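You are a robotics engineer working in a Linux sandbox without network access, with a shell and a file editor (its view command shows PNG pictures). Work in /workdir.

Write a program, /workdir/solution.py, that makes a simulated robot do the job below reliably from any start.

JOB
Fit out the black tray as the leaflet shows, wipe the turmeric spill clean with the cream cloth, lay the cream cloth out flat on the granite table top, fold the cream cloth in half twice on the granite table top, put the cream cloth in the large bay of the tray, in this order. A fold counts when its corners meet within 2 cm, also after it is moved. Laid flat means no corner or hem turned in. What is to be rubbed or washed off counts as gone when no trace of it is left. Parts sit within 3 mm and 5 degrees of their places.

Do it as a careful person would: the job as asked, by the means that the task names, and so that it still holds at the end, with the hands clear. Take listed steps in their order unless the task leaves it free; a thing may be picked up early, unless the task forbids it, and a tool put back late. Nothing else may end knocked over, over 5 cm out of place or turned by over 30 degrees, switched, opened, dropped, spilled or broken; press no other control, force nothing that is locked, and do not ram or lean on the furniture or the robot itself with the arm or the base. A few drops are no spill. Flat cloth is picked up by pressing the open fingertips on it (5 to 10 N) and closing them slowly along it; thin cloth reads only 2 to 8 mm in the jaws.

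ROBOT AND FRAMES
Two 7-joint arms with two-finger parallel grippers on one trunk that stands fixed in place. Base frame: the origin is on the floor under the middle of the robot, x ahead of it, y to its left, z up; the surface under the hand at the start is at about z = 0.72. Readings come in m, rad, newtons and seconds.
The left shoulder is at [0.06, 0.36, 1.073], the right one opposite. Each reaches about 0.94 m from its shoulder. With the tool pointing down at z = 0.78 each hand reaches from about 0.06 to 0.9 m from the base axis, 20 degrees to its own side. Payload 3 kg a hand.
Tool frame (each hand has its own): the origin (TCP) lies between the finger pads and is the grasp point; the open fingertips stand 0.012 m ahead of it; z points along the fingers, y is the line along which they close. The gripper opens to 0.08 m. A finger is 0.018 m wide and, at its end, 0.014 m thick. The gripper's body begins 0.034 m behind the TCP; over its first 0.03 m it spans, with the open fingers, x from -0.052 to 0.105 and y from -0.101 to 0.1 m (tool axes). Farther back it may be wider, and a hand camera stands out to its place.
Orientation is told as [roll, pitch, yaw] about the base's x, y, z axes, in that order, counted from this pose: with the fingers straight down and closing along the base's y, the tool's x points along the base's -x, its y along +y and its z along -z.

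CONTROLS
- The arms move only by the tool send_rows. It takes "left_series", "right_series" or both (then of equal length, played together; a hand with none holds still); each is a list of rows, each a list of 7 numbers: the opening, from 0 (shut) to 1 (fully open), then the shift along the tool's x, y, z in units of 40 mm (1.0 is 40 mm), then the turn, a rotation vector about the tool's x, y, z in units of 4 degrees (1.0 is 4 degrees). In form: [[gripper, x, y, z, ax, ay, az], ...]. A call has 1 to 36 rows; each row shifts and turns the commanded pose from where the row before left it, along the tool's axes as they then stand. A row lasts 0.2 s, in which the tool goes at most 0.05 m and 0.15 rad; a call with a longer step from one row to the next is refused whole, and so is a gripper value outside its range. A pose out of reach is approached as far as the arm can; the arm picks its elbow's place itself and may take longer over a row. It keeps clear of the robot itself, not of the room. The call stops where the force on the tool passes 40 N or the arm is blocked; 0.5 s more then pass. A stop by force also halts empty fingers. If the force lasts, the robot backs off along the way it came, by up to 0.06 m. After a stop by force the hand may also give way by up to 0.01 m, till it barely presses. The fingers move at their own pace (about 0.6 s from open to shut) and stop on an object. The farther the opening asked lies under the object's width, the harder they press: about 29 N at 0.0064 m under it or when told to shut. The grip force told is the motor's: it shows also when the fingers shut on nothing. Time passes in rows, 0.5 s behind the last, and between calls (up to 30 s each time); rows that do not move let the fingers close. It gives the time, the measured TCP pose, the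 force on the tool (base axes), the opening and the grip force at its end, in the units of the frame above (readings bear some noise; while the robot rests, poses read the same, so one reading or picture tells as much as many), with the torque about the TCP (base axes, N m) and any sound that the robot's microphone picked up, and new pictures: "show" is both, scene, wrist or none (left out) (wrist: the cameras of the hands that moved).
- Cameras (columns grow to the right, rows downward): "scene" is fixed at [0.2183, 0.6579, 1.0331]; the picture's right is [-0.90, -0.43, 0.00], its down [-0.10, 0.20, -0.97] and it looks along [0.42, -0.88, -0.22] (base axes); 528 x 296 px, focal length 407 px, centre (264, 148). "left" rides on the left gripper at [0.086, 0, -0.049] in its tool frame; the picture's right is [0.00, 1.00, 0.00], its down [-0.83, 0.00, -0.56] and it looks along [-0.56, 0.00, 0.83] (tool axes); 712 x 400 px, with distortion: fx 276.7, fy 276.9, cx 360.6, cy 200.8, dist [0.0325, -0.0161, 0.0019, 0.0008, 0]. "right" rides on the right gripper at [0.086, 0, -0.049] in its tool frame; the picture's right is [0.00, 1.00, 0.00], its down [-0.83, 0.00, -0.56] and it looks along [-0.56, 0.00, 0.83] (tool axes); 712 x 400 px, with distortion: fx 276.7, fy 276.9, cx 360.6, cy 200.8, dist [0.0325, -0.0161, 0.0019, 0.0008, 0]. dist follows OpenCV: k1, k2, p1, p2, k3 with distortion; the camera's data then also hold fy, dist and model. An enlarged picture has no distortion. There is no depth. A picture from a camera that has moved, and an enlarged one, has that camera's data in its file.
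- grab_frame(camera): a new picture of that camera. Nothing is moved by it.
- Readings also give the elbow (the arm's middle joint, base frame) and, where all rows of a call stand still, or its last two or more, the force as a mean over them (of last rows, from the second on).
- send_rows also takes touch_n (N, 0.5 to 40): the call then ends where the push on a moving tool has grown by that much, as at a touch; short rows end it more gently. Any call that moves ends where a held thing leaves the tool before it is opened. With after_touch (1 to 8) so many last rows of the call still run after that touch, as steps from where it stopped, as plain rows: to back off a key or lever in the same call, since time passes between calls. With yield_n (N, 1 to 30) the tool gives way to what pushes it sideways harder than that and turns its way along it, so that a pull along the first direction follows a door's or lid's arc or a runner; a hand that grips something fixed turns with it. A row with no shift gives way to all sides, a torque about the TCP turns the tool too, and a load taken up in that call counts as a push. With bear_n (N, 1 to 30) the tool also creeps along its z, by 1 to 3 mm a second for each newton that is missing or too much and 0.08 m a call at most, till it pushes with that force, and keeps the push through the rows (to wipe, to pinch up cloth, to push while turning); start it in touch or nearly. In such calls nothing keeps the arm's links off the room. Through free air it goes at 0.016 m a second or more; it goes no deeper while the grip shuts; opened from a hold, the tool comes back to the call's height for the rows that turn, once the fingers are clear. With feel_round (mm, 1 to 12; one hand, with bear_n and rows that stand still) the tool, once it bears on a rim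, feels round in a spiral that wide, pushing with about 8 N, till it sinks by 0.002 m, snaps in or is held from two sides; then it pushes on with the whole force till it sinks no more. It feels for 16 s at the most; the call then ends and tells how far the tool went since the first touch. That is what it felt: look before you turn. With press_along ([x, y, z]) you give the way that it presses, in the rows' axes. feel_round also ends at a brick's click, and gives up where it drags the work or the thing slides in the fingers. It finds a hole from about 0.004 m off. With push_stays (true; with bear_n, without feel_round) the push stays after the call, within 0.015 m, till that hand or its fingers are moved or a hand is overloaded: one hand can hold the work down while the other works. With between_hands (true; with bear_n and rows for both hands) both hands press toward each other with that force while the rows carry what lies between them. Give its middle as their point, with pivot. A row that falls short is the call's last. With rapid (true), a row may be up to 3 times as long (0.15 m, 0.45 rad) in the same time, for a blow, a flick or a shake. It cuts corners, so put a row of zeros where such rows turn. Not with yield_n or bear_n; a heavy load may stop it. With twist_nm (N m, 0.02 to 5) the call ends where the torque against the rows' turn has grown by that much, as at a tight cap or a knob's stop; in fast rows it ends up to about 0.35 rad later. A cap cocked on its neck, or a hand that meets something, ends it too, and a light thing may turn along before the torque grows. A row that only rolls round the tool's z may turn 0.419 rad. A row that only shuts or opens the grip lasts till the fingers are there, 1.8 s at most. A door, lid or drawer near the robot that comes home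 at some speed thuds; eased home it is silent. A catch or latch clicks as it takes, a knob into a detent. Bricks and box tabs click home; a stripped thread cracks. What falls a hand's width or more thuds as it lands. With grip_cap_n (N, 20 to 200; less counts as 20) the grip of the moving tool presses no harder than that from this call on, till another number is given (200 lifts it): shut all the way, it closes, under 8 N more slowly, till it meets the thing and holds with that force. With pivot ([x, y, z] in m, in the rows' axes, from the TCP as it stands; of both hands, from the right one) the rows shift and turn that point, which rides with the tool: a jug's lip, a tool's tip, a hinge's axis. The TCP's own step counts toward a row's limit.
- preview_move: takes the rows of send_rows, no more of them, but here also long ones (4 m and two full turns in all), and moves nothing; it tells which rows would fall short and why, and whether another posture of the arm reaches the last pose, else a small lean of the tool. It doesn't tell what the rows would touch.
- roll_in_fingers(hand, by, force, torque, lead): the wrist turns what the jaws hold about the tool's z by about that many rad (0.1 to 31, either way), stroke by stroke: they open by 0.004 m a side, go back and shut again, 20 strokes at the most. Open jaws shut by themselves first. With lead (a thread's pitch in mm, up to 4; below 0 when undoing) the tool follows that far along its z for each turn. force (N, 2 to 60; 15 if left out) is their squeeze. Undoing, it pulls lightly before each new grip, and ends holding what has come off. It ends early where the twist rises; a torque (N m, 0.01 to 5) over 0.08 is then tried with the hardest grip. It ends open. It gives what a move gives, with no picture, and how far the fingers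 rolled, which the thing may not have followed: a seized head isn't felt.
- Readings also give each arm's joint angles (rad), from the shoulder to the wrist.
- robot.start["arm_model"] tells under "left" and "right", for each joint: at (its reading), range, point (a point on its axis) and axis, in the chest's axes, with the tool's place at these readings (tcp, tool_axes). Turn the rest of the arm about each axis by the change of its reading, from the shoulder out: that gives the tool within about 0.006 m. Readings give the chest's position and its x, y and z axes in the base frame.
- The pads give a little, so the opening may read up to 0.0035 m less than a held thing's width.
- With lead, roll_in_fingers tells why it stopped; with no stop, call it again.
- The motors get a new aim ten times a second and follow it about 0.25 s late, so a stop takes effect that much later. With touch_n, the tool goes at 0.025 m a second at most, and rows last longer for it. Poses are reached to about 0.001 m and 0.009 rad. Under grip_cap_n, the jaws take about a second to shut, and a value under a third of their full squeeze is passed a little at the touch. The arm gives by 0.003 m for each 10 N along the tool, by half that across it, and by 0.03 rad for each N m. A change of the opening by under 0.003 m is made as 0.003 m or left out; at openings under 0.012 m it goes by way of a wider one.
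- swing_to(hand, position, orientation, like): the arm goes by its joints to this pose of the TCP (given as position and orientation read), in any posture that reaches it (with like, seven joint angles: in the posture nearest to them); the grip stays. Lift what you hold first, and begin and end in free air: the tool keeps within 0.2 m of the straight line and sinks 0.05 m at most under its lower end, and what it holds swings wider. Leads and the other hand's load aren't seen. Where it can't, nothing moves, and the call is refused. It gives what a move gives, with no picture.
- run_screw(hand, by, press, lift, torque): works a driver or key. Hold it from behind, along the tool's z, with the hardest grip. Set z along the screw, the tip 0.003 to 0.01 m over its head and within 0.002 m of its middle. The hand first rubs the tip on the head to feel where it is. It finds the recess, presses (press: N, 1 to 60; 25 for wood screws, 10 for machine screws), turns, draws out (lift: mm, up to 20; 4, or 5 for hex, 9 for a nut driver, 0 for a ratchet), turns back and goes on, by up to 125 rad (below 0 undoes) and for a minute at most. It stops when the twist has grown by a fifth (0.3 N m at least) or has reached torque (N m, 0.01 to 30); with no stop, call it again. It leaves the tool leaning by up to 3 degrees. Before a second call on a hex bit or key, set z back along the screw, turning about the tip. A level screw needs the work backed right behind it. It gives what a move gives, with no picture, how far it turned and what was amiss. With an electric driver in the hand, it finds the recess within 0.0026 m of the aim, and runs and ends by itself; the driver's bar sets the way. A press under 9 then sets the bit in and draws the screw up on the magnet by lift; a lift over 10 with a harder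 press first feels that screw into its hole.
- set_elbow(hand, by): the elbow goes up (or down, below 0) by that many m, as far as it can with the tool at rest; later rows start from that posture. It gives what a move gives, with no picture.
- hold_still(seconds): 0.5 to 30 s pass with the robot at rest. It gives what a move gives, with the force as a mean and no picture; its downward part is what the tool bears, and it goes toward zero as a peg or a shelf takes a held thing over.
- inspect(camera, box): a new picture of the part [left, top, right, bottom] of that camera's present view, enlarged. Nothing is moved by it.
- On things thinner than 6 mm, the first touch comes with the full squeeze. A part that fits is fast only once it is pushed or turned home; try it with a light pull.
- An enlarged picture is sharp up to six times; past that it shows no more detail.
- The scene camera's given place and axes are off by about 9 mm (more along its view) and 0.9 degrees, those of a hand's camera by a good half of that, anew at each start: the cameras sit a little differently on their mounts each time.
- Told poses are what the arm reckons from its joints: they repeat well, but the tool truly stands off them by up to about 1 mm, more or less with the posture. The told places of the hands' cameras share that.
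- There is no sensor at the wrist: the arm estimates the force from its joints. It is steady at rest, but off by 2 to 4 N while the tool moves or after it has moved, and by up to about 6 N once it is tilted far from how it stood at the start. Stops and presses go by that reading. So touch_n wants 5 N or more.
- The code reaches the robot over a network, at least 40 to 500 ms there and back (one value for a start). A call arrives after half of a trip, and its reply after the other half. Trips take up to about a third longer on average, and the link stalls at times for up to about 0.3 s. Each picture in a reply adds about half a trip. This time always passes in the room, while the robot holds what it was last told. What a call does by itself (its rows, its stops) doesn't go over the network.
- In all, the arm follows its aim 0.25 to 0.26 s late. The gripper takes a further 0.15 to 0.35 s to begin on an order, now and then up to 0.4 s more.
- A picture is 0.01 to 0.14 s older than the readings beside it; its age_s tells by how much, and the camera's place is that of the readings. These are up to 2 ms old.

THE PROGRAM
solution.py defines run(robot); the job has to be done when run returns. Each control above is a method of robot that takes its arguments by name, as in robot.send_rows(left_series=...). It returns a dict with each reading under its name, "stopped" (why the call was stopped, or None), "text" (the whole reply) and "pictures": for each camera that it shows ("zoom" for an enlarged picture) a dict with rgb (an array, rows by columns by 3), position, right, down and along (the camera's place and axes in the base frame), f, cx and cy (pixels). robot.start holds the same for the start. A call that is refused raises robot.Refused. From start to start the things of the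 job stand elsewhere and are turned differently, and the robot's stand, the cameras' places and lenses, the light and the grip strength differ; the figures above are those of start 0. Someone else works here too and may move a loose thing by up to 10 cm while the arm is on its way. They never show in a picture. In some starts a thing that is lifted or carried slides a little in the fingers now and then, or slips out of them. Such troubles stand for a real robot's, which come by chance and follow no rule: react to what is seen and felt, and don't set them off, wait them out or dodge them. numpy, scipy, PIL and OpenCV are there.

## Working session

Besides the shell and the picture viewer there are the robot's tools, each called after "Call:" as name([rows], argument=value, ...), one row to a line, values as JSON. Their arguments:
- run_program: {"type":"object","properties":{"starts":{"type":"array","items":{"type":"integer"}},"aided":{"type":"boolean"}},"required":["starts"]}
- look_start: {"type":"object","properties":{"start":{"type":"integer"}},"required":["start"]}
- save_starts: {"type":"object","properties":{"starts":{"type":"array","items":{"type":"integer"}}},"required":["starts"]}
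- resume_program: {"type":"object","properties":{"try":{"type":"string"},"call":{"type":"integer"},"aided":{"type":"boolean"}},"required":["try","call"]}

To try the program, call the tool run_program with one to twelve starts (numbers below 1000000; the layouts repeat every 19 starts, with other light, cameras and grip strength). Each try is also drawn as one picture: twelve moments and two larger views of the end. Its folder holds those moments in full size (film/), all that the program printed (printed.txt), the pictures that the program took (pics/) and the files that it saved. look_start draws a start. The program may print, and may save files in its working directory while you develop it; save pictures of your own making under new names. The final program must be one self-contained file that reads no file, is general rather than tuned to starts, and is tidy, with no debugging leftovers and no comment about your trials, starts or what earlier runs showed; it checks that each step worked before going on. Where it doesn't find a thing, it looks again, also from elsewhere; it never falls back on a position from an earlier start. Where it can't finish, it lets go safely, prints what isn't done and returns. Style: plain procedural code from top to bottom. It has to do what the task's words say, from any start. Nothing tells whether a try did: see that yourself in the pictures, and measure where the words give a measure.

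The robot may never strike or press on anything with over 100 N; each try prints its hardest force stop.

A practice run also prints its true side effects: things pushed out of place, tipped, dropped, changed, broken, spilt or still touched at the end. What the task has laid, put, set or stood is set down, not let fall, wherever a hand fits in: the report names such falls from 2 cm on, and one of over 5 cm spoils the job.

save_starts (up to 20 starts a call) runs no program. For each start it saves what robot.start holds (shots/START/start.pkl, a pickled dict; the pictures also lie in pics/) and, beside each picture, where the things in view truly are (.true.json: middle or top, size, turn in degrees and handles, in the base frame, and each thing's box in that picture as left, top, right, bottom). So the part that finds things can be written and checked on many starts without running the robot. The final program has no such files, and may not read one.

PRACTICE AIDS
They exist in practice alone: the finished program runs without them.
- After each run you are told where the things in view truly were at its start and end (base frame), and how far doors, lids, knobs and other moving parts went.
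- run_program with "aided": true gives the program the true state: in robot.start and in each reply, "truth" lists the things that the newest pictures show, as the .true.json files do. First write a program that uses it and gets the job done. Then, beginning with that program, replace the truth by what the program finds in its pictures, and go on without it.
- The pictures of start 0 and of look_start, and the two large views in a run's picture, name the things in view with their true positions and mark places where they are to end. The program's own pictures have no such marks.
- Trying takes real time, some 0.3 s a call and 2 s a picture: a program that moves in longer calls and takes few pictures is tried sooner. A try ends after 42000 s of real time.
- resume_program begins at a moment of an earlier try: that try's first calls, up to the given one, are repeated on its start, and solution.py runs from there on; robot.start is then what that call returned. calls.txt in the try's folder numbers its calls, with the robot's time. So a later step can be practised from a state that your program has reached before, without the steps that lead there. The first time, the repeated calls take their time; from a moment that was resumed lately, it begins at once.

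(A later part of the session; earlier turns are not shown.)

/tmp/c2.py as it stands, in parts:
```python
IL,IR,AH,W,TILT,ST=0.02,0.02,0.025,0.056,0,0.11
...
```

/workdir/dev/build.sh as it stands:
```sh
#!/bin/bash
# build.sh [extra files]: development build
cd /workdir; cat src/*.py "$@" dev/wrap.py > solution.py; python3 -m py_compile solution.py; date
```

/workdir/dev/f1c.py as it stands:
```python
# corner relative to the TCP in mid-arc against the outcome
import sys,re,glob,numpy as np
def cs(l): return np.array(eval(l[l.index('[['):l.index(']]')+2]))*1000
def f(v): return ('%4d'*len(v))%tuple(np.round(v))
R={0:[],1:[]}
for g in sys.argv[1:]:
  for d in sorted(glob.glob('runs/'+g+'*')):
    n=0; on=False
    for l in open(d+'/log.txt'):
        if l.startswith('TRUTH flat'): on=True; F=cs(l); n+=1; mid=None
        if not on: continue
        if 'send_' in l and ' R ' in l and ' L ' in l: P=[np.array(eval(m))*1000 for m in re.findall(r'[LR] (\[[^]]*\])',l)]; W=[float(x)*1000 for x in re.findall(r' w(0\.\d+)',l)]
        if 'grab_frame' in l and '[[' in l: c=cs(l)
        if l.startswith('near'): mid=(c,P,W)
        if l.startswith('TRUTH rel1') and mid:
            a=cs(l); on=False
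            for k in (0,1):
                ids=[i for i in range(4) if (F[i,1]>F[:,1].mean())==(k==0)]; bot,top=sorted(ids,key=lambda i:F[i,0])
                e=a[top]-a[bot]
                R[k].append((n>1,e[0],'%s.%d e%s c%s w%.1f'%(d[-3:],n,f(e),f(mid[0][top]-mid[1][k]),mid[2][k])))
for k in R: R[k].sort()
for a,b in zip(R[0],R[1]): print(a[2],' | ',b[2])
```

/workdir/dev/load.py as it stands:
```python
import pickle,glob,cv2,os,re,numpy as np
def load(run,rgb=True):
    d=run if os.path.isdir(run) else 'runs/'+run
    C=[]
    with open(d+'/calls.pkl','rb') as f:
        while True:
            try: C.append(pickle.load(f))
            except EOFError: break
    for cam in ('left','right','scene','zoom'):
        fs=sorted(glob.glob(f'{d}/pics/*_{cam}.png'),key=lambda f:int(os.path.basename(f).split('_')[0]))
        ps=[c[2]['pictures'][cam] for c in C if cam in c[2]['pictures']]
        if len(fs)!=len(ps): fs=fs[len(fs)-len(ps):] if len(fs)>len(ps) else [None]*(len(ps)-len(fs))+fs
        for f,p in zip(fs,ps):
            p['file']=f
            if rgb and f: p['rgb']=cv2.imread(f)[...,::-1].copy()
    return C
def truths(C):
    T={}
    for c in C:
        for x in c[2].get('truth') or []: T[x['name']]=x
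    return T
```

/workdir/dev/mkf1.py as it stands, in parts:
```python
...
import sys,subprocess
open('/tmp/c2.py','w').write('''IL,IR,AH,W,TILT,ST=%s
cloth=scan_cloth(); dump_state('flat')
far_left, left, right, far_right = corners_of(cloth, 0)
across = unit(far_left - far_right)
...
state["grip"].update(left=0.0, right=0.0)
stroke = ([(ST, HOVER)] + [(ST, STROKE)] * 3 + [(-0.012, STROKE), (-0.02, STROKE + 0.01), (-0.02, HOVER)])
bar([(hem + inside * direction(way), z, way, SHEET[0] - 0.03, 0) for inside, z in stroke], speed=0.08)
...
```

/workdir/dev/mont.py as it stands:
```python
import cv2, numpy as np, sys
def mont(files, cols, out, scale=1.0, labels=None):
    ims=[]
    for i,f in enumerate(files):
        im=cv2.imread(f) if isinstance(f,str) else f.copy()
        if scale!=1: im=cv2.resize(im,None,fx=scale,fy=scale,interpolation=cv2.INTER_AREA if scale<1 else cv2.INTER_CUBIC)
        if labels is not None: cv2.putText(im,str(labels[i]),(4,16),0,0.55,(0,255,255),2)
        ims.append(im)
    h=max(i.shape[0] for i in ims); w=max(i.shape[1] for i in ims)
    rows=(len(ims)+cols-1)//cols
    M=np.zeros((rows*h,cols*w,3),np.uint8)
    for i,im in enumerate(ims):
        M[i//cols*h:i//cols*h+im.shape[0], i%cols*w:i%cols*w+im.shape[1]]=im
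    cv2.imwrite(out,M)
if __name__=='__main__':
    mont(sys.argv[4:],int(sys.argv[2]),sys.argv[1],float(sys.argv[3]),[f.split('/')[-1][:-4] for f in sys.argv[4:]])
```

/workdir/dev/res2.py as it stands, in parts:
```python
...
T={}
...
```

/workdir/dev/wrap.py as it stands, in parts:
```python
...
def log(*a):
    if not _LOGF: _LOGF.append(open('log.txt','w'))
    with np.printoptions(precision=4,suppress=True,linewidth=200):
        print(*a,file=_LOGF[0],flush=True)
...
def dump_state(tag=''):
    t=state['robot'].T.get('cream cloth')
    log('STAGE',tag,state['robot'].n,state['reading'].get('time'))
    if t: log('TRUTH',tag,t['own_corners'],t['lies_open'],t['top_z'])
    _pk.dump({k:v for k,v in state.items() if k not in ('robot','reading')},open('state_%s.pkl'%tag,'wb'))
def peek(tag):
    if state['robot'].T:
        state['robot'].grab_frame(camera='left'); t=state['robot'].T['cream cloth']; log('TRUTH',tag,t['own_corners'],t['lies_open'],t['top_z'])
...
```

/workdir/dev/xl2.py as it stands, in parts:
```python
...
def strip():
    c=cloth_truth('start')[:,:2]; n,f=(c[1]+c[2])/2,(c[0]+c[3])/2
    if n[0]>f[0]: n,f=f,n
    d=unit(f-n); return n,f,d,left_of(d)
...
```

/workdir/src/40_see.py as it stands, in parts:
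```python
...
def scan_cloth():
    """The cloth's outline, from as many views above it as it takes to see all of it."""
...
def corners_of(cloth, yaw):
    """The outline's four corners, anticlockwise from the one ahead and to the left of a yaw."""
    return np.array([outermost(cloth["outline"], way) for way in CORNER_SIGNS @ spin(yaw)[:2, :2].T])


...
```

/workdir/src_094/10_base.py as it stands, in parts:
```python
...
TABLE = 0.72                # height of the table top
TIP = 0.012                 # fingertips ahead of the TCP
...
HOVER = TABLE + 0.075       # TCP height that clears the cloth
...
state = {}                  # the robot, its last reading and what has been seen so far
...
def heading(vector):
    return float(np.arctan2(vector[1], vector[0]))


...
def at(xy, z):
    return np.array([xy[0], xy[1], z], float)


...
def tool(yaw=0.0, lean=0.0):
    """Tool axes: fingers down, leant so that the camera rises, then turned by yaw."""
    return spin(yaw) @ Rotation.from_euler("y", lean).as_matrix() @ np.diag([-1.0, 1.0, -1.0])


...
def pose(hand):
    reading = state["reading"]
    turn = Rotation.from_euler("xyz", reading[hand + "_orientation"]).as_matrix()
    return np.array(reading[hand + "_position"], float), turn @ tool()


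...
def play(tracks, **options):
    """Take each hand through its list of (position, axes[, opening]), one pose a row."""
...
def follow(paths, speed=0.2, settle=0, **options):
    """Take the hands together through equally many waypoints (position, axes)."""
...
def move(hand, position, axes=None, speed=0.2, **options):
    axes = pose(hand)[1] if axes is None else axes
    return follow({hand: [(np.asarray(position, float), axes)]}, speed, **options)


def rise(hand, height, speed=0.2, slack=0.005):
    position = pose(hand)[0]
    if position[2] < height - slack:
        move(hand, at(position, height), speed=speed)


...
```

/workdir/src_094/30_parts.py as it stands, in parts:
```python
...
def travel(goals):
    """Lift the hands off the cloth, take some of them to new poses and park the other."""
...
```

Call:
resume_program(try="093_start471", call=192, aided=true)

```text
start 471: the program ran to its end; ended at 419 s after 19 calls; force stops 0; side effects: none; picture: runs/111_start471/film.png
truly, at the start (base frame, m): yellow rack middle [0.791, -0.035, 0.734], turned 85.0 degrees; white soap tub middle [0.738, 0.125, 0.742], turned -113.0 degrees; green scourer middle [0.633, -0.111, 0.73], turned 153.0 degrees; cream cloth middle [0.634, 0.313, 0.725], its own corners [[0.633, 0.348, 0.725], [0.47, 0.189, 0.724], [0.558, 0.323, 0.722], [0.803, 0.436, 0.721]], 57% lying open; turmeric spill middle [0.59, -0.05, 0.72], turned -90.0 degrees; granite table top top [0.65, -0.05, 0.72], turned -90.0 degrees; large bay of the tray top [0.602, -0.385, 0.724], turned -90.0 degrees; black tray middle [0.645, -0.385, 0.733], turned -90.0 degrees
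truly, at the end (base frame, m): green scourer middle [0.761, -0.348, 0.762], turned 90.0 degrees; cream cloth middle [0.487, 0.103, 0.723], its own corners [[0.4, 0.269, 0.726], [0.425, 0.281, 0.723], [0.428, -0.069, 0.721], [0.42, -0.063, 0.733]], 51% lying open; granite table top top [0.65, -0.05, 0.72], turned -90.0 degrees; black tray middle [0.645, -0.385, 0.733], turned -90.0 degrees
```

```bash
cd /workdir; python3 dev/f1r.py 1 109 110 111; python3 dev/f1c.py 109 110 111
```

```text
492 z0  1  0 bot   0   3 e  53  -9  10 > -24 -12   2 | z0  0  1 bot  -5  -1 e  68  15  16 >  -1  16   1 [] [2.9, 2.9] S
497 z0  0  0 bot  -3   1 e  63  -2  12 >  -3  -7   0 | z0  0  1 bot  -4  -5 e  77   4   4 >  12   5  19 [] [2.8, 2.5] 
471 z0  0  0 bot   0   4 e  57  -2  11 > -25 -12   3 | z0  0  1 bot  -2   0 e  80   8   4 >  -8   6  12 [] [3.1, 13.2] 
492.1 e  53  -9  10 c   0  11   3 w2.9  |  492.1 e  68  15  16 c   3   0 -12 w2.9
471.1 e  57  -2  11 c   0  13   2 w3.1  |  497.1 e  77   4   4 c   2 -19 -12 w2.5
497.1 e  63  -2  12 c   0  11   2 w2.8  |  471.1 e  80   8   4 c   8 -19 -14 w13.2
```

```bash
cd /workdir && python3 dev/mkf1.py 0.02,0.02,0.012,0.03,0,0.08
```

```text
(no output)
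```

Call:
resume_program(try="099_start492", call=144, aided=true)

```text
start 492: the program ran to its end; ended at 322 s after 21 calls; force stops 0; side effects: none; picture: runs/112_start492/film.png
truly, at the start (base frame, m): yellow rack middle [0.64, -0.149, 0.734], turned -113.0 degrees; white soap tub middle [0.628, 0.026, 0.742], turned -90.0 degrees; green scourer middle [0.712, 0.002, 0.73], turned 104.0 degrees; cream cloth middle [0.606, 0.27, 0.725], its own corners [[0.609, 0.304, 0.725], [0.431, 0.162, 0.724], [0.531, 0.287, 0.722], [0.786, 0.375, 0.721]], 56% lying open; turmeric spill middle [0.59, -0.05, 0.72], turned -90.0 degrees; granite table top top [0.65, -0.05, 0.72], turned -90.0 degrees; large bay of the tray top [0.602, -0.385, 0.724], turned -90.0 degrees; black tray middle [0.645, -0.385, 0.733], turned -90.0 degrees; leaflet middle [0.895, -0.011, 0.853], turned -90.0 degrees
truly, at the end (base frame, m): yellow rack middle [0.761, -0.349, 0.738], turned -90.0 degrees; white soap tub middle [0.761, -0.449, 0.746], turned -75.0 degrees; green scourer middle [0.762, -0.349, 0.762], turned 90.0 degrees; cream cloth middle [0.483, 0.081, 0.723], its own corners [[0.412, 0.264, 0.724], [0.413, 0.257, 0.721], [0.423, -0.098, 0.721], [0.419, -0.086, 0.731]], 53% lying open; granite table top top [0.65, -0.05, 0.72], turned -90.0 degrees; black tray middle [0.645, -0.385, 0.733], turned -90.0 degrees
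```

Call:
resume_program(try="099_start497", call=150, aided=true)

```text
start 497: the program ran to its end; ended at 334 s after 19 calls; force stops 0; side effects: none; picture: runs/113_start497/film.png
truly, at the start (base frame, m): yellow rack middle [0.659, -0.189, 0.734], turned -89.0 degrees; white soap tub middle [0.586, -0.081, 0.742], turned 144.0 degrees; green scourer middle [0.732, -0.041, 0.73], turned -5.0 degrees; cream cloth middle [0.632, 0.263, 0.725], its own corners [[0.646, 0.295, 0.725], [0.431, 0.216, 0.724], [0.567, 0.303, 0.722], [0.837, 0.307, 0.721]], 57% lying open; turmeric spill middle [0.64, -0.05, 0.72], turned -90.0 degrees; granite table top top [0.7, -0.05, 0.72], turned -90.0 degrees; large bay of the tray top [0.652, -0.385, 0.724], turned -90.0 degrees; black tray middle [0.695, -0.385, 0.733], turned -90.0 degrees
truly, at the end (base frame, m): cream cloth middle [0.611, 0.109, 0.723], its own corners [[0.714, 0.29, 0.721], [0.5, 0.294, 0.721], [0.47, -0.063, 0.721], [0.747, -0.057, 0.722]], 93% lying open
```

Call:
resume_program(try="093_start471", call=192, aided=true)

```text
start 471: the program ran to its end; ended at 417 s after 21 calls; force stops 0; side effects: none; picture: runs/114_start471/film.png
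truly, at the start (base frame, m): yellow rack middle [0.791, -0.035, 0.734], turned 85.0 degrees; white soap tub middle [0.738, 0.125, 0.742], turned -113.0 degrees; green scourer middle [0.633, -0.111, 0.73], turned 153.0 degrees; cream cloth middle [0.634, 0.313, 0.725], its own corners [[0.633, 0.348, 0.725], [0.47, 0.189, 0.724], [0.558, 0.323, 0.722], [0.803, 0.436, 0.721]], 57% lying open; turmeric spill middle [0.59, -0.05, 0.72], turned -90.0 degrees; granite table top top [0.65, -0.05, 0.72], turned -90.0 degrees; large bay of the tray top [0.602, -0.385, 0.724], turned -90.0 degrees; black tray middle [0.645, -0.385, 0.733], turned -90.0 degrees
truly, at the end (base frame, m): yellow rack middle [0.761, -0.348, 0.738], turned 90.0 degrees; green scourer middle [0.761, -0.348, 0.762], turned 90.0 degrees; cream cloth middle [0.593, 0.102, 0.721], its own corners [[0.725, 0.288, 0.725], [0.453, 0.274, 0.721], [0.467, -0.079, 0.721], [0.74, -0.063, 0.722]], 100% lying open; granite table top top [0.65, -0.05, 0.72], turned -90.0 degrees; black tray middle [0.645, -0.385, 0.733], turned -90.0 degrees
```

```bash
cd /workdir; python3 dev/f1r.py 1 112 113 114; python3 dev/f1c.py 112 113 114
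```

```text
492 z0  1  0 bot   2  -2 e  -1   7   4 >  -1   7   3 | z0  0  1 bot  -6  -6 e  -2  12  13 >  -4  12  10 [] [1.9, 2.2] S
497 z0  0  0 bot  50  21 e 214  -4   0 > 214  -4   0 | z0  0  1 bot  -5  -5 e 277   6   1 > 277   6   1 [] [8.7, 0.0] 
471 z0  0  0 bot  -3   0 e 271  14   4 > 272  14   4 | z0  0  1 bot  -1  -2 e 273  16   1 > 273  16   1 [] [2.0, 0.0] S
492.1 e  -1   7   4 c   4  29   2 w1.9  |  492.1 e  -2  12  13 c   1 -18  -4 w2.2
497.1 e 214  -4   0 c 146  33 -91 w29.5  |  471.1 e 273  16   1 c 170  -8 -90 w30.0
471.1 e 271  14   4 c 160  33 -89 w30.0  |  497.1 e 277   6   1 c 175  -3 -90 w30.1
```

```bash
cd /workdir && python3 dev/mkf1.py 0.034,0.02,0.017,0.04,0,0.1
```

```text
(no output)
```

Call:
resume_program(try="099_start492", call=144, aided=true)

```text
start 492: the program ran to its end; ended at 327 s after 19 calls; force stops 0; side effects: none; picture: runs/115_start492/film.png
truly, at the start (base frame, m): yellow rack middle [0.64, -0.149, 0.734], turned -113.0 degrees; white soap tub middle [0.628, 0.026, 0.742], turned -90.0 degrees; green scourer middle [0.712, 0.002, 0.73], turned 104.0 degrees; cream cloth middle [0.606, 0.27, 0.725], its own corners [[0.609, 0.304, 0.725], [0.431, 0.162, 0.724], [0.531, 0.287, 0.722], [0.786, 0.375, 0.721]], 56% lying open; turmeric spill middle [0.59, -0.05, 0.72], turned -90.0 degrees; granite table top top [0.65, -0.05, 0.72], turned -90.0 degrees; large bay of the tray top [0.602, -0.385, 0.724], turned -90.0 degrees; black tray middle [0.645, -0.385, 0.733], turned -90.0 degrees; leaflet middle [0.895, -0.011, 0.853], turned -90.0 degrees
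truly, at the end (base frame, m): yellow rack middle [0.761, -0.349, 0.738], turned -90.0 degrees; white soap tub middle [0.761, -0.449, 0.746], turned -75.0 degrees; green scourer middle [0.762, -0.349, 0.762], turned 90.0 degrees; cream cloth middle [0.476, 0.101, 0.723], its own corners [[0.381, 0.273, 0.723], [0.414, 0.278, 0.722], [0.434, -0.08, 0.721], [0.416, -0.051, 0.734]], 52% lying open; granite table top top [0.65, -0.05, 0.72], turned -90.0 degrees; black tray middle [0.645, -0.385, 0.733], turned -90.0 degrees
```

Call:
resume_program(try="099_start497", call=150, aided=true)

```text
start 497: the program ran to its end; ended at 335 s after 19 calls; force stops 0; side effects: none; picture: runs/116_start497/film.png
truly, at the start (base frame, m): yellow rack middle [0.659, -0.189, 0.734], turned -89.0 degrees; white soap tub middle [0.586, -0.081, 0.742], turned 144.0 degrees; green scourer middle [0.732, -0.041, 0.73], turned -5.0 degrees; cream cloth middle [0.632, 0.263, 0.725], its own corners [[0.646, 0.295, 0.725], [0.431, 0.216, 0.724], [0.567, 0.303, 0.722], [0.837, 0.307, 0.721]], 57% lying open; turmeric spill middle [0.64, -0.05, 0.72], turned -90.0 degrees; granite table top top [0.7, -0.05, 0.72], turned -90.0 degrees; large bay of the tray top [0.652, -0.385, 0.724], turned -90.0 degrees; black tray middle [0.695, -0.385, 0.733], turned -90.0 degrees
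truly, at the end (base frame, m): white soap tub middle [0.811, -0.448, 0.746], turned 155.0 degrees; cream cloth middle [0.533, 0.102, 0.723], its own corners [[0.46, 0.277, 0.721], [0.465, 0.282, 0.721], [0.471, -0.075, 0.721], [0.472, -0.07, 0.733]], 52% lying open
```

Call:
resume_program(try="093_start471", call=192, aided=true)

```text
start 471: the program ran to its end; ended at 414 s after 19 calls; force stops 0; side effects: none; picture: runs/117_start471/film.png
truly, at the start (base frame, m): yellow rack middle [0.791, -0.035, 0.734], turned 85.0 degrees; white soap tub middle [0.738, 0.125, 0.742], turned -113.0 degrees; green scourer middle [0.633, -0.111, 0.73], turned 153.0 degrees; cream cloth middle [0.634, 0.313, 0.725], its own corners [[0.633, 0.348, 0.725], [0.47, 0.189, 0.724], [0.558, 0.323, 0.722], [0.803, 0.436, 0.721]], 57% lying open; turmeric spill middle [0.59, -0.05, 0.72], turned -90.0 degrees; granite table top top [0.65, -0.05, 0.72], turned -90.0 degrees; large bay of the tray top [0.602, -0.385, 0.724], turned -90.0 degrees; black tray middle [0.645, -0.385, 0.733], turned -90.0 degrees
truly, at the end (base frame, m): yellow rack middle [0.761, -0.348, 0.738], turned 90.0 degrees; green scourer middle [0.761, -0.348, 0.762], turned 90.0 degrees; cream cloth middle [0.525, 0.099, 0.723], its own corners [[0.462, 0.278, 0.731], [0.47, 0.281, 0.721], [0.45, -0.07, 0.721], [0.454, -0.07, 0.734]], 53% lying open; granite table top top [0.65, -0.05, 0.72], turned -90.0 degrees; black tray middle [0.645, -0.385, 0.733], turned -90.0 degrees
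```

```bash
cd /workdir; python3 dev/f1r.py 1 115 116 117; python3 dev/f1c.py 115 116 117; python3 - <<'E'
import sys,glob,pickle; sys.path.insert(0,'dev')
from load import *
from mont import mont
ims=[];L=[]
for g in ('099_start492','099_start497','093_start471','099_start493','093_start470','099_start501','099_start500','094_start487','099_start502','094_start485'):
    r='runs/'+g; C=load(r,rgb=False); n=[int(l.split()[2]) for l in open(r+'/log.txt') if l.startswith('STAGE flat')][0]
    k=[i for i in range(n+1,n+5) if 'left' in C[i][2]['pictures']][0]
    im=cv2.imread(C[k][2]['pictures']['left']['file']); ims.append(cv2.resize(im[60:300,160:460],(255,204),interpolation=cv2.INTER_AREA)); L.append(g[-3:])
mont(ims,5,'view/a.png',1,L)
E
```

```text
492 z0  1  0 bot  -1   4 e -33  -4  -1 > -33  -5   1 | z0  0  1 bot  -2   2 e -11  28  15 > -18  29  13 [] [2.9, 2.9] 
497 z0  0  0 bot  -2   1 e   0 -21   6 >  -5  -5   0 | z0  0  1 bot  -4  -6 e   6   5  16 >   1   5  12 [] [2.5, 2.5] 
471 z0  0  0 bot   0   4 e  -3  -3  14 >  -8  -3  10 | z0  0  1 bot  -1  -1 e  12   1  20 >   4   0  13 [] [2.5, 2.5] 
492.1 e -33  -4  -1 c -15  42  11 w2.9  |  492.1 e -11  28  15 c   3 -14 -13 w2.9
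471.1 e  -3  -3  14 c  -2  40  -8 w2.5  |  497.1 e   6   5  16 c   2 -19 -13 w2.5
497.1 e   0 -21   6 c   3  11  -2 w2.5  |  471.1 e  12   1  20 c   2 -20 -13 w2.5
```

View /workdir/view/a.png

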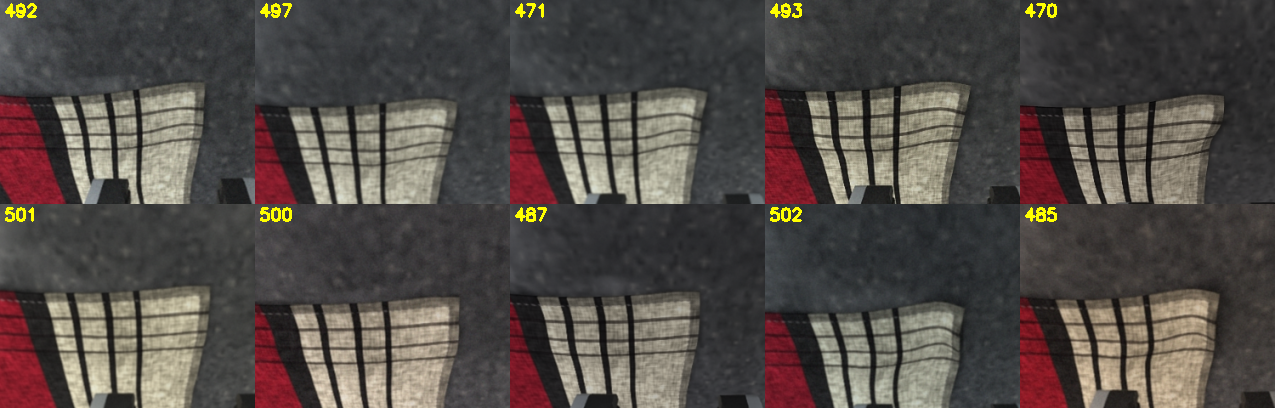

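```bash
cd /workdir && python3 dev/mkf1.py 0.02,0.02,0.017,0.04,0,0.11 && python3 - <<'E'
s=open('/tmp/c2.py').read()
s=s.replace('stroke = ([(ST','''def tc(i): return np.array(state['robot'].T['cream cloth']['own_corners'][i])
e=(tc(0)-tc(1))[:2]; log('E',e)
if e[0]<-0.01:
    spot=tc(0)[:2]+(-0.007,-0.014); ax=tool(way-np.pi/2)
    follow({'left':[(at(spot,HOVER-0.01),ax),(at(spot,TABLE+TIP+0.005),ax)]},speed=0.1,settle=1)
    play({'left':[pose('left')]*5},bear_n=6); peek('pressed')
    move('left',pose('left')[0]+(-e[0],0,0),speed=0.04,settle=1,bear_n=6); peek('pushed')
    rise('left',HOVER); peek('up')
stroke = ([(ST''')
open('/tmp/c2.py','w').write(s)
E
cat > dev/rb.sh <<'E'
cd /workdir; python3 dev/res2.py '099_492:flat 099_493:flat 099_497:flat 093_470:flat 093_471:flat 099_494:flat 099_501:flat 099_502:flat' /tmp/c2.py >/dev/null; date
E
sh dev/rb.sh; cat > dev/tr.py <<'E'
# tr.py RUN... : top corners against bottom ones at every peek
import sys,glob,numpy as np
def f(v): return ','.join('%d'%round(x) for x in v)
for g in sys.argv[1:]:
  for d in sorted(glob.glob('runs/'+g+'*')):
    print(d[5:],end=' ')
    for l in open(d+'/log.txt'):
        if l.startswith('TRUTH') and l.split()[1] not in ('flat','fold1','lift'):
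            c=np.array(eval(l[l.index('[['):l.index(']]')+2]))*1000
            print('|',l.split()[1],'b',f(c[1,:2]),'L',f(c[0]-c[1]),'R',f(c[3]-c[2]),end=' ')
        if l.startswith(('Runtime','System','Value','Key','Type','Index','Name')): print(l.strip()[:60],end=' ')
    print()
E
```

```text
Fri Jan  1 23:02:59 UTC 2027
```

Call:
resume_program(try="099_start492", call=144, aided=true)

```text
start 492: the program ran to its end; ended at 332 s after 26 calls; force stops 0; side effects: none; picture: runs/118_start492/film.png
truly, at the start (base frame, m): yellow rack middle [0.64, -0.149, 0.734], turned -113.0 degrees; white soap tub middle [0.628, 0.026, 0.742], turned -90.0 degrees; green scourer middle [0.712, 0.002, 0.73], turned 104.0 degrees; cream cloth middle [0.606, 0.27, 0.725], its own corners [[0.609, 0.304, 0.725], [0.431, 0.162, 0.724], [0.531, 0.287, 0.722], [0.786, 0.375, 0.721]], 56% lying open; turmeric spill middle [0.59, -0.05, 0.72], turned -90.0 degrees; granite table top top [0.65, -0.05, 0.72], turned -90.0 degrees; large bay of the tray top [0.602, -0.385, 0.724], turned -90.0 degrees; black tray middle [0.645, -0.385, 0.733], turned -90.0 degrees; leaflet middle [0.895, -0.011, 0.853], turned -90.0 degrees
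truly, at the end (base frame, m): yellow rack middle [0.761, -0.349, 0.738], turned -90.0 degrees; white soap tub middle [0.761, -0.449, 0.746], turned -75.0 degrees; green scourer middle [0.762, -0.349, 0.762], turned 90.0 degrees; cream cloth middle [0.485, 0.1, 0.723], its own corners [[0.415, 0.284, 0.726], [0.43, 0.282, 0.721], [0.422, -0.077, 0.721], [0.417, -0.065, 0.734]], 52% lying open; granite table top top [0.65, -0.05, 0.72], turned -90.0 degrees; black tray middle [0.645, -0.385, 0.733], turned -90.0 degrees
```

Call:
resume_program(try="099_start497", call=150, aided=true)

```text
start 497: the program ran to its end; ended at 335 s after 19 calls; force stops 0; side effects: none; picture: runs/119_start497/film.png
truly, at the start (base frame, m): yellow rack middle [0.659, -0.189, 0.734], turned -89.0 degrees; white soap tub middle [0.586, -0.081, 0.742], turned 144.0 degrees; green scourer middle [0.732, -0.041, 0.73], turned -5.0 degrees; cream cloth middle [0.632, 0.263, 0.725], its own corners [[0.646, 0.295, 0.725], [0.431, 0.216, 0.724], [0.567, 0.303, 0.722], [0.837, 0.307, 0.721]], 57% lying open; turmeric spill middle [0.64, -0.05, 0.72], turned -90.0 degrees; granite table top top [0.7, -0.05, 0.72], turned -90.0 degrees; large bay of the tray top [0.652, -0.385, 0.724], turned -90.0 degrees; black tray middle [0.695, -0.385, 0.733], turned -90.0 degrees
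truly, at the end (base frame, m): white soap tub middle [0.811, -0.448, 0.746], turned 155.0 degrees; cream cloth middle [0.458, 0.103, 0.724], its own corners [[0.421, 0.278, 0.723], [0.345, 0.253, 0.721], [0.45, -0.085, 0.721], [0.436, -0.063, 0.737]], 50% lying open
```

Call:
resume_program(try="093_start471", call=192, aided=true)

```text
start 471: the program ran to its end; ended at 423 s after 26 calls; force stops 0; side effects: none; picture: runs/120_start471/film.png
truly, at the start (base frame, m): yellow rack middle [0.791, -0.035, 0.734], turned 85.0 degrees; white soap tub middle [0.738, 0.125, 0.742], turned -113.0 degrees; green scourer middle [0.633, -0.111, 0.73], turned 153.0 degrees; cream cloth middle [0.634, 0.313, 0.725], its own corners [[0.633, 0.348, 0.725], [0.47, 0.189, 0.724], [0.558, 0.323, 0.722], [0.803, 0.436, 0.721]], 57% lying open; turmeric spill middle [0.59, -0.05, 0.72], turned -90.0 degrees; granite table top top [0.65, -0.05, 0.72], turned -90.0 degrees; large bay of the tray top [0.602, -0.385, 0.724], turned -90.0 degrees; black tray middle [0.645, -0.385, 0.733], turned -90.0 degrees
truly, at the end (base frame, m): yellow rack middle [0.761, -0.348, 0.738], turned 90.0 degrees; green scourer middle [0.761, -0.348, 0.762], turned 90.0 degrees; cream cloth middle [0.535, 0.1, 0.723], its own corners [[0.461, 0.282, 0.724], [0.489, 0.286, 0.722], [0.467, -0.071, 0.721], [0.47, -0.07, 0.733]], 53% lying open; granite table top top [0.65, -0.05, 0.72], turned -90.0 degrees; black tray middle [0.645, -0.385, 0.733], turned -90.0 degrees
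```

```bash
cd /workdir; python3 dev/tr.py 118 119 120; python3 dev/f1c.py 118 119 120
```

```text
118_start492 | rel1 b 415,278 L -16,0,8 R 1,13,18 | pressed b 417,279 L -16,-1,-1 R 1,13,18 | pushed b 432,279 L -15,-1,-1 R 1,13,18 | up b 429,280 L -17,1,4 R 1,13,18 | s b 430,282 L -15,2,5 R -5,12,13 
119_start497 | rel1 b 464,285 L 82,4,3 R 57,18,6 | s b 345,253 L 76,25,2 R -14,22,16 
120_start471 | rel1 b 465,282 L -24,-6,7 R 7,1,16 | pressed b 466,282 L -24,-6,-3 R 7,1,16 | pushed b 488,283 L -22,-7,-2 R 7,1,15 | up b 487,285 L -25,-5,2 R 7,1,15 | s b 489,286 L -28,-4,2 R 3,1,12 
471.1 e -24  -6   7 c  16  27   7 w2.2  |  492.1 e   1  13  18 c   3 -19 -12 w2.4
492.1 e -16   0   8 c  15  24   4 w2.4  |  471.1 e   7   1  16 c   2 -16 -14 w2.5
497.1 e  82   4   3 c  13  23   5 w2.8  |  497.1 e  57  18   6 c   2 -14 -13 w2.5
```

```bash
cd /workdir && python3 dev/mkf1.py 0.02,0.02,0.017,0.04,0,0.08 && python3 - <<'E'
s=open('/tmp/c2.py').read()
s=s.replace("cloth=scan_cloth(); dump_state('flat')\n","""cloth=scan_cloth(); peek('before')
far_left, left, right, far_right = corners_of(cloth, 0)
ax=tool(heading(far_left-far_right)-np.pi/2); state['grip']['left']=0.0
travel({'left':(at(far_left-(0.012,0.028),HOVER),ax)})
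for off in ((0.012,0.028),(0.032,0.028),(0.012,0.012),(0.012,0.05)):
    spot=far_left-off
    follow({'left':[(at(spot,TABLE+TIP+0.018),ax),(at(spot,TABLE+TIP+0.004),ax)]},speed=0.1,settle=1)
    play({'left':[pose('left')]*8},bear_n=15)
    rise('left',TABLE+TIP+0.018)
    peek('ironed')
cloth=scan_cloth(); dump_state('flat')
""")
open('/tmp/c2.py','w').write(s)
E
sh dev/rb.sh
```

```text
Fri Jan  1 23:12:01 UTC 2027
```

Call:
resume_program(try="099_start492", call=144, aided=true)

```text
start 492: the program ran to its end; ended at 350 s after 40 calls; force stops 0; side effects: none; picture: runs/121_start492/film.png
truly, at the start (base frame, m): yellow rack middle [0.64, -0.149, 0.734], turned -113.0 degrees; white soap tub middle [0.628, 0.026, 0.742], turned -90.0 degrees; green scourer middle [0.712, 0.002, 0.73], turned 104.0 degrees; cream cloth middle [0.606, 0.27, 0.725], its own corners [[0.609, 0.304, 0.725], [0.431, 0.162, 0.724], [0.531, 0.287, 0.722], [0.786, 0.375, 0.721]], 56% lying open; turmeric spill middle [0.59, -0.05, 0.72], turned -90.0 degrees; granite table top top [0.65, -0.05, 0.72], turned -90.0 degrees; large bay of the tray top [0.602, -0.385, 0.724], turned -90.0 degrees; black tray middle [0.645, -0.385, 0.733], turned -90.0 degrees; leaflet middle [0.895, -0.011, 0.853], turned -90.0 degrees
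truly, at the end (base frame, m): yellow rack middle [0.761, -0.349, 0.738], turned -90.0 degrees; white soap tub middle [0.761, -0.449, 0.746], turned -75.0 degrees; green scourer middle [0.762, -0.349, 0.762], turned 90.0 degrees; cream cloth middle [0.475, 0.096, 0.723], its own corners [[0.421, 0.28, 0.727], [0.429, 0.281, 0.721], [0.388, -0.068, 0.721], [0.394, -0.067, 0.735]], 53% lying open; black tray middle [0.645, -0.385, 0.733], turned -90.0 degrees
```

Call:
resume_program(try="099_start497", call=150, aided=true)

```text
start 497: the program ran to its end; ended at 364 s after 40 calls; force stops 0; side effects: none; picture: runs/122_start497/film.png
truly, at the start (base frame, m): yellow rack middle [0.659, -0.189, 0.734], turned -89.0 degrees; white soap tub middle [0.586, -0.081, 0.742], turned 144.0 degrees; green scourer middle [0.732, -0.041, 0.73], turned -5.0 degrees; cream cloth middle [0.632, 0.263, 0.725], its own corners [[0.646, 0.295, 0.725], [0.431, 0.216, 0.724], [0.567, 0.303, 0.722], [0.837, 0.307, 0.721]], 57% lying open; turmeric spill middle [0.64, -0.05, 0.72], turned -90.0 degrees; granite table top top [0.7, -0.05, 0.72], turned -90.0 degrees; large bay of the tray top [0.652, -0.385, 0.724], turned -90.0 degrees; black tray middle [0.695, -0.385, 0.733], turned -90.0 degrees
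truly, at the end (base frame, m): white soap tub middle [0.811, -0.448, 0.746], turned 155.0 degrees; cream cloth middle [0.535, 0.102, 0.723], its own corners [[0.466, 0.282, 0.732], [0.469, 0.282, 0.722], [0.47, -0.075, 0.721], [0.473, -0.072, 0.733]], 52% lying open; black tray middle [0.695, -0.385, 0.733], turned -90.0 degrees
```

Call:
resume_program(try="093_start471", call=192, aided=true)

```text
start 471: the program ran to its end; ended at 438 s after 40 calls; force stops 0; side effects: none; picture: runs/123_start471/film.png
truly, at the start (base frame, m): yellow rack middle [0.791, -0.035, 0.734], turned 85.0 degrees; white soap tub middle [0.738, 0.125, 0.742], turned -113.0 degrees; green scourer middle [0.633, -0.111, 0.73], turned 153.0 degrees; cream cloth middle [0.634, 0.313, 0.725], its own corners [[0.633, 0.348, 0.725], [0.47, 0.189, 0.724], [0.558, 0.323, 0.722], [0.803, 0.436, 0.721]], 57% lying open; turmeric spill middle [0.59, -0.05, 0.72], turned -90.0 degrees; granite table top top [0.65, -0.05, 0.72], turned -90.0 degrees; large bay of the tray top [0.602, -0.385, 0.724], turned -90.0 degrees; black tray middle [0.645, -0.385, 0.733], turned -90.0 degrees
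truly, at the end (base frame, m): green scourer middle [0.761, -0.348, 0.762], turned 90.0 degrees; cream cloth middle [0.508, 0.101, 0.723], its own corners [[0.462, 0.283, 0.726], [0.475, 0.287, 0.721], [0.414, -0.058, 0.721], [0.424, -0.053, 0.738]], 52% lying open; granite table top top [0.65, -0.05, 0.72], turned -90.0 degrees; black tray middle [0.645, -0.385, 0.733], turned -90.0 degrees
```

```bash
cd /workdir; python3 dev/f1r.py 1 121 122 123; python3 dev/f1c.py 121 122 123; for r in runs/12[123]_*; do grep -E 'TRUTH (before|ironed|flat)' $r/log.txt | awk '{print $2,$3,$4,$5,$NF}' | tr '\n' ' '; echo; done; python3 - <<'E'
import sys,glob,pickle; sys.path.insert(0,'dev')
from load import *
from mont import mont
ims=[];L=[]
for g in ('099_start492','099_start497','093_start471','121_start492','122_start497','123_start471'):
    r='runs/'+g; C=load(r,rgb=False); n=[int(l.split()[2]) for l in open(r+'/log.txt') if l.startswith('STAGE flat')][0]
    k=[i for i in range(n+1,n+5) if 'left' in C[i][2]['pictures']][0]
    im=cv2.imread(C[k][2]['pictures']['left']['file']); ims.append(im[100:300,180:460]); L.append(g[:3]+g[-3:])
mont(ims,3,'view/a.png',1,L)
E
```

```text
492 z0  1  0 bot   0   5 e  -8  -2   6 >  -8  -1   6 | z0  0  1 bot  -4  -4 e  17   2  20 >   6   1  14 [] [2.6, 2.4] 
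497 z0  0  0 bot  -3   1 e   2   0  16 >  -3   0  10 | z0  0  1 bot  -4  -5 e   9   3  17 >   3   3  12 [] [2.5, 2.5] 
471 z0  0  0 bot   0   2 e  -9  -5   8 > -13  -4   5 | z0  0  1 bot  -1  -1 e   8   7  16 >  10   5  17 [] [2.5, 2.5] 
471.1 e  -9  -5   8 c  15  23   4 w2.5  |  471.1 e   8   7  16 c   1 -14 -13 w2.5
492.1 e  -8  -2   6 c   2  23 -11 w2.4  |  497.1 e   9   3  17 c   2 -19 -13 w2.5
497.1 e   2   0  16 c   2  23 -12 w2.5  |  492.1 e  17   2  20 c   3 -20 -13 w2.4
before [[0.675, 0.282, 0.721], 0.732 ironed [[0.676, 0.281, 0.721], 0.732 ironed [[0.677, 0.281, 0.721], 0.732 ironed [[0.678, 0.281, 0.721], 0.732 ironed [[0.678, 0.281, 0.721], 0.732 flat [[0.678, 0.281, 0.721], 0.732 
before [[0.725, 0.281, 0.721], 0.731 ironed [[0.725, 0.282, 0.721], 0.731 ironed [[0.727, 0.281, 0.721], 0.731 ironed [[0.727, 0.281, 0.721], 0.731 ironed [[0.728, 0.281, 0.721], 0.73 flat [[0.728, 0.281, 0.721], 0.73 
before [[0.724, 0.281, 0.721], 0.732 ironed [[0.725, 0.282, 0.721], 0.732 ironed [[0.726, 0.282, 0.721], 0.732 ironed [[0.728, 0.282, 0.721], 0.732 ironed [[0.729, 0.282, 0.721], 0.732 flat [[0.729, 0.282, 0.721], 0.732 
```

View /workdir/view/a.png

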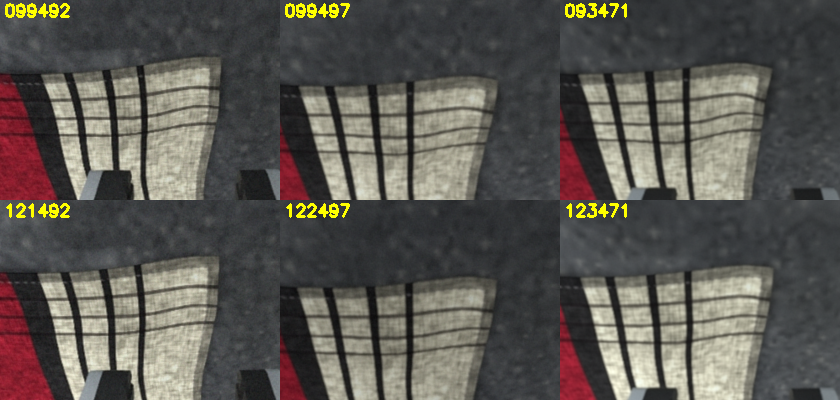

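```bash
cd /workdir && for r in runs/12[123]_*; do grep -E 'TRUTH (before|flat|lift)' $r/log.txt | cut -c7-130; grep 'bear_n' $r/log.txt | sed -n '1p;2p;5p;6p' | cut -c20-125; done; python3 - <<'E'
import sys,glob,pickle; sys.path.insert(0,'dev')
from load import *
from mont import mont
ims=[];L=[]
for g in ('101_start497','102_start471'):
    r='runs/'+g; C=load(r,rgb=False)
    P=[c[2]['pictures']['left']['file'] for c in C if c[0]=='grab_frame' and 'left' in c[2]['pictures']]
    for k in (3,4,5,6):
        im=cv2.imread(P[k]); ims.append(cv2.resize(im[185:325,280:440],None,fx=2,fy=2,interpolation=cv2.INTER_CUBIC)); L.append(g[-3:])
mont([np.clip(i*1.4,0,255).astype(np.uint8) for i in ims],4,'view/a.png',1,L)
E
```

```text
before [[0.675, 0.282, 0.721], [0.399, 0.268, 0.722], [0.406, -0.08, 0.721], [0.687, -0.067, 0.722]] 0.99 0.732
flat [[0.678, 0.281, 0.721], [0.4, 0.27, 0.722], [0.406, -0.08, 0.721], [0.687, -0.067, 0.722]] 0.99 0.732
lift [[0.659, 0.281, 0.734], [0.421, 0.276, 0.722], [0.424, -0.08, 0.721], [0.666, -0.067, 0.731]] 0.95 0.748
bear_n': 15} L [0.6647, 0.2489, 0.7339] [0.002, -0.007, 0.025] F[-4.3, -0.1, 16.4] w0.0 
'bear_n': 15} L [0.644, 0.249, 0.7338] [-0.001, -0.002, 0.026] F[-4.1, -0.1, 15.8] w0.0 
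'bear_n': 8, 'grip_cap_n': 200} L [0.6592, 0.2578, 0.7339] [0.002, 0.001, -1.551] F[-1.7, 1.4, 8.4] w0.040
'bear_n': 8} L [0.6603, 0.2573, 0.734] [0.007, 0.003, -1.55] F[0.5, 1.1, 7.2] w0.0026 R [0.6668, -0.0466, 
before [[0.725, 0.281, 0.721], [0.447, 0.275, 0.721], [0.453, -0.075, 0.721], [0.733, -0.066, 0.722]] 1.0 0.731
flat [[0.728, 0.281, 0.721], [0.449, 0.277, 0.721], [0.453, -0.075, 0.721], [0.733, -0.066, 0.722]] 1.0 0.73
lift [[0.711, 0.283, 0.733], [0.468, 0.281, 0.721], [0.471, -0.076, 0.721], [0.717, -0.064, 0.731]] 0.96 0.749
bear_n': 15} L [0.7142, 0.2527, 0.7343] [-0.002, -0.009, 0.028] F[-2.7, -0.8, 14.7] w0.0 
'bear_n': 15} L [0.6949, 0.2525, 0.7339] [0.004, -0.003, 0.019] F[-2.3, 0.5, 15.2] w0.0 
'bear_n': 8, 'grip_cap_n': 200} L [0.7104, 0.2597, 0.7341] [-0.003, -0.004, -1.555] F[-1.3, -1.0, 8.1] w0.
'bear_n': 8} L [0.7108, 0.2591, 0.7342] [0.0, 0.002, -1.56] F[0.3, -1.8, 8.3] w0.0025 R [0.7165, -0.0445, 
before [[0.724, 0.281, 0.721], [0.446, 0.271, 0.721], [0.453, -0.076, 0.721], [0.732, -0.066, 0.722]] 1.0 0.732
flat [[0.729, 0.282, 0.721], [0.449, 0.274, 0.721], [0.453, -0.076, 0.721], [0.732, -0.066, 0.722]] 1.0 0.732
lift [[0.725, 0.285, 0.747], [0.469, 0.28, 0.721], [0.472, -0.074, 0.721], [0.713, -0.059, 0.732]] 0.95 0.748
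bear_n': 15} L [0.7131, 0.2524, 0.7341] [-0.003, -0.003, 0.023] F[-0.4, 0.7, 14.7] w0.0 
'bear_n': 15} L [0.6916, 0.2516, 0.734] [0.004, -0.004, 0.025] F[-2.9, 0.0, 14.5] w0.0 
'bear_n': 8, 'grip_cap_n': 200} L [0.7116, 0.2609, 0.7343] [0.002, 0.0, -1.566] F[0.4, 0.0, 7.5] w0.0398 R
'bear_n': 8} L [0.7113, 0.2607, 0.7344] [0.009, 0.0, -1.566] F[1.0, -1.5, 6.1] w0.0025 R [0.7139, -0.0448,
```

View /workdir/view/a.png

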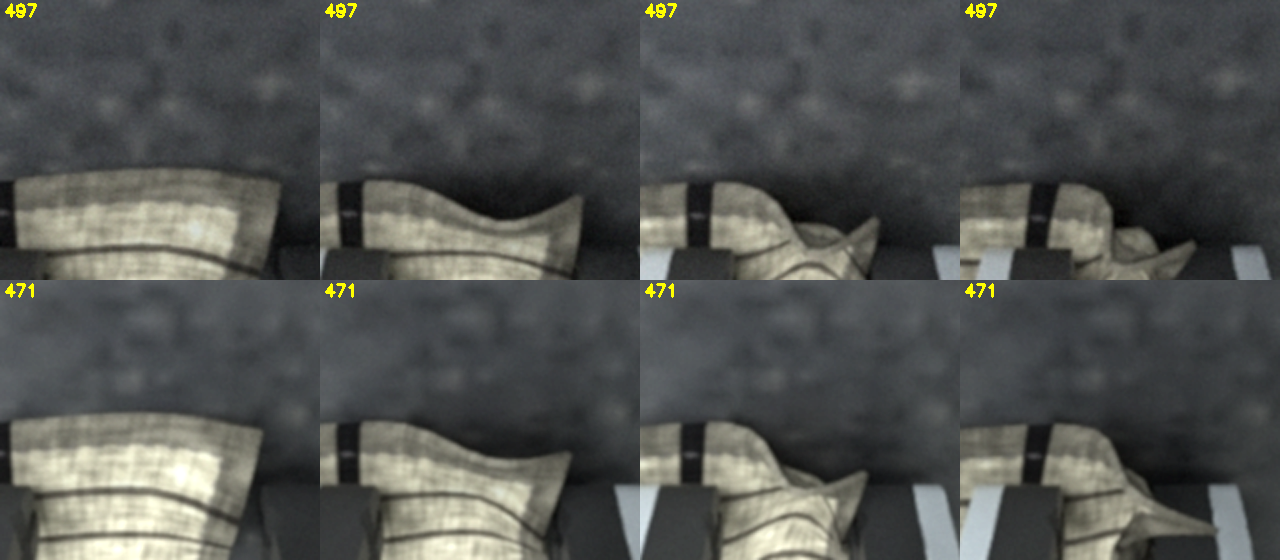

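```bash
cd /workdir && sed -i 's/for off in .*:/for off in ((0.008,0.028),(0.024,0.028),(0.04,0.028),(0.032,0.015),(0.014,0.015)):/; s/\]\*8},bear_n=15)/]*10},bear_n=20)/; s/    peek(.ironed.)/    pass/' /tmp/c2.py && sh dev/rb.sh
```

```text
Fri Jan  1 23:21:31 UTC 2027
```

Call:
resume_program(try="093_start471", call=192, aided=true)

```text
start 471: the program ran to its end; ended at 446 s after 39 calls; force stops 0; side effects: none; picture: runs/124_start471/film.png
truly, at the start (base frame, m): yellow rack middle [0.791, -0.035, 0.734], turned 85.0 degrees; white soap tub middle [0.738, 0.125, 0.742], turned -113.0 degrees; green scourer middle [0.633, -0.111, 0.73], turned 153.0 degrees; cream cloth middle [0.634, 0.313, 0.725], its own corners [[0.633, 0.348, 0.725], [0.47, 0.189, 0.724], [0.558, 0.323, 0.722], [0.803, 0.436, 0.721]], 57% lying open; turmeric spill middle [0.59, -0.05, 0.72], turned -90.0 degrees; granite table top top [0.65, -0.05, 0.72], turned -90.0 degrees; large bay of the tray top [0.602, -0.385, 0.724], turned -90.0 degrees; black tray middle [0.645, -0.385, 0.733], turned -90.0 degrees
truly, at the end (base frame, m): green scourer middle [0.761, -0.348, 0.762], turned 90.0 degrees; cream cloth middle [0.474, 0.108, 0.724], its own corners [[0.459, 0.29, 0.724], [0.381, 0.272, 0.721], [0.439, -0.077, 0.721], [0.434, -0.055, 0.742]], 51% lying open; granite table top top [0.65, -0.05, 0.72], turned -90.0 degrees; black tray middle [0.645, -0.385, 0.733], turned -90.0 degrees
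```

Call:
resume_program(try="099_start492", call=144, aided=true)

```text
start 492: the program ran to its end; ended at 365 s after 39 calls; force stops 0; side effects: none; picture: runs/125_start492/film.png
truly, at the start (base frame, m): yellow rack middle [0.64, -0.149, 0.734], turned -113.0 degrees; white soap tub middle [0.628, 0.026, 0.742], turned -90.0 degrees; green scourer middle [0.712, 0.002, 0.73], turned 104.0 degrees; cream cloth middle [0.606, 0.27, 0.725], its own corners [[0.609, 0.304, 0.725], [0.431, 0.162, 0.724], [0.531, 0.287, 0.722], [0.786, 0.375, 0.721]], 56% lying open; turmeric spill middle [0.59, -0.05, 0.72], turned -90.0 degrees; granite table top top [0.65, -0.05, 0.72], turned -90.0 degrees; large bay of the tray top [0.602, -0.385, 0.724], turned -90.0 degrees; black tray middle [0.645, -0.385, 0.733], turned -90.0 degrees; leaflet middle [0.895, -0.011, 0.853], turned -90.0 degrees
truly, at the end (base frame, m): yellow rack middle [0.761, -0.349, 0.738], turned -90.0 degrees; white soap tub middle [0.761, -0.449, 0.746], turned -75.0 degrees; green scourer middle [0.762, -0.349, 0.762], turned 90.0 degrees; cream cloth middle [0.427, 0.101, 0.724], its own corners [[0.415, 0.28, 0.722], [0.337, 0.266, 0.723], [0.386, -0.081, 0.721], [0.382, -0.07, 0.741]], 49% lying open; black tray middle [0.645, -0.385, 0.733], turned -90.0 degrees
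```

Call:
resume_program(try="099_start493", call=190, aided=true)

```text
start 493: the program ran to its end; ended at 427 s after 39 calls; force stops 0; side effects: none; picture: runs/126_start493/film.png
truly, at the start (base frame, m): yellow rack middle [0.69, -0.14, 0.734], turned -123.0 degrees; white soap tub middle [0.747, 0.043, 0.742], turned -96.0 degrees; green scourer middle [0.813, -0.139, 0.73], turned -1.0 degrees; cream cloth middle [0.659, 0.281, 0.725], its own corners [[0.667, 0.314, 0.725], [0.468, 0.203, 0.724], [0.588, 0.31, 0.722], [0.854, 0.356, 0.721]], 57% lying open; turmeric spill middle [0.64, -0.05, 0.72], turned -90.0 degrees; granite table top top [0.7, -0.05, 0.72], turned -90.0 degrees; large bay of the tray top [0.653, -0.385, 0.724], turned -90.0 degrees; black tray middle [0.695, -0.385, 0.733], turned -90.0 degrees
truly, at the end (base frame, m): cream cloth middle [0.533, 0.103, 0.723], its own corners [[0.449, 0.275, 0.727], [0.475, 0.286, 0.723], [0.472, -0.071, 0.721], [0.472, -0.069, 0.733]], 52% lying open; black tray middle [0.698, -0.385, 0.733], turned -90.0 degrees
```

Call:
resume_program(try="093_start470", call=157, aided=true)

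```text
start 470: the program ran to its end; ended at 367 s after 39 calls; force stops 0; side effects: none; picture: runs/127_start470/film.png
truly, at the start (base frame, m): yellow rack middle [0.742, -0.099, 0.734], turned -135.0 degrees; white soap tub middle [0.631, 0.007, 0.742], turned 142.0 degrees; green scourer middle [0.697, 0.139, 0.73], turned 46.0 degrees; cream cloth middle [0.621, 0.365, 0.725], its own corners [[0.616, 0.398, 0.725], [0.469, 0.225, 0.724], [0.544, 0.367, 0.722], [0.777, 0.502, 0.721]], 56% lying open; turmeric spill middle [0.59, 0.05, 0.72], turned -90.0 degrees; granite table top top [0.65, 0.05, 0.72], turned -90.0 degrees; large bay of the tray top [0.602, -0.285, 0.724], turned -90.0 degrees; black tray middle [0.645, -0.285, 0.733], turned -90.0 degrees
truly, at the end (base frame, m): cream cloth middle [0.51, 0.119, 0.723], its own corners [[0.443, 0.296, 0.726], [0.45, 0.301, 0.721], [0.439, -0.052, 0.721], [0.442, -0.049, 0.733]], 53% lying open; granite table top top [0.65, 0.05, 0.72], turned -90.0 degrees; large bay of the tray top [0.602, -0.286, 0.724], turned -90.0 degrees; black tray middle [0.645, -0.286, 0.733], turned -90.0 degrees
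```

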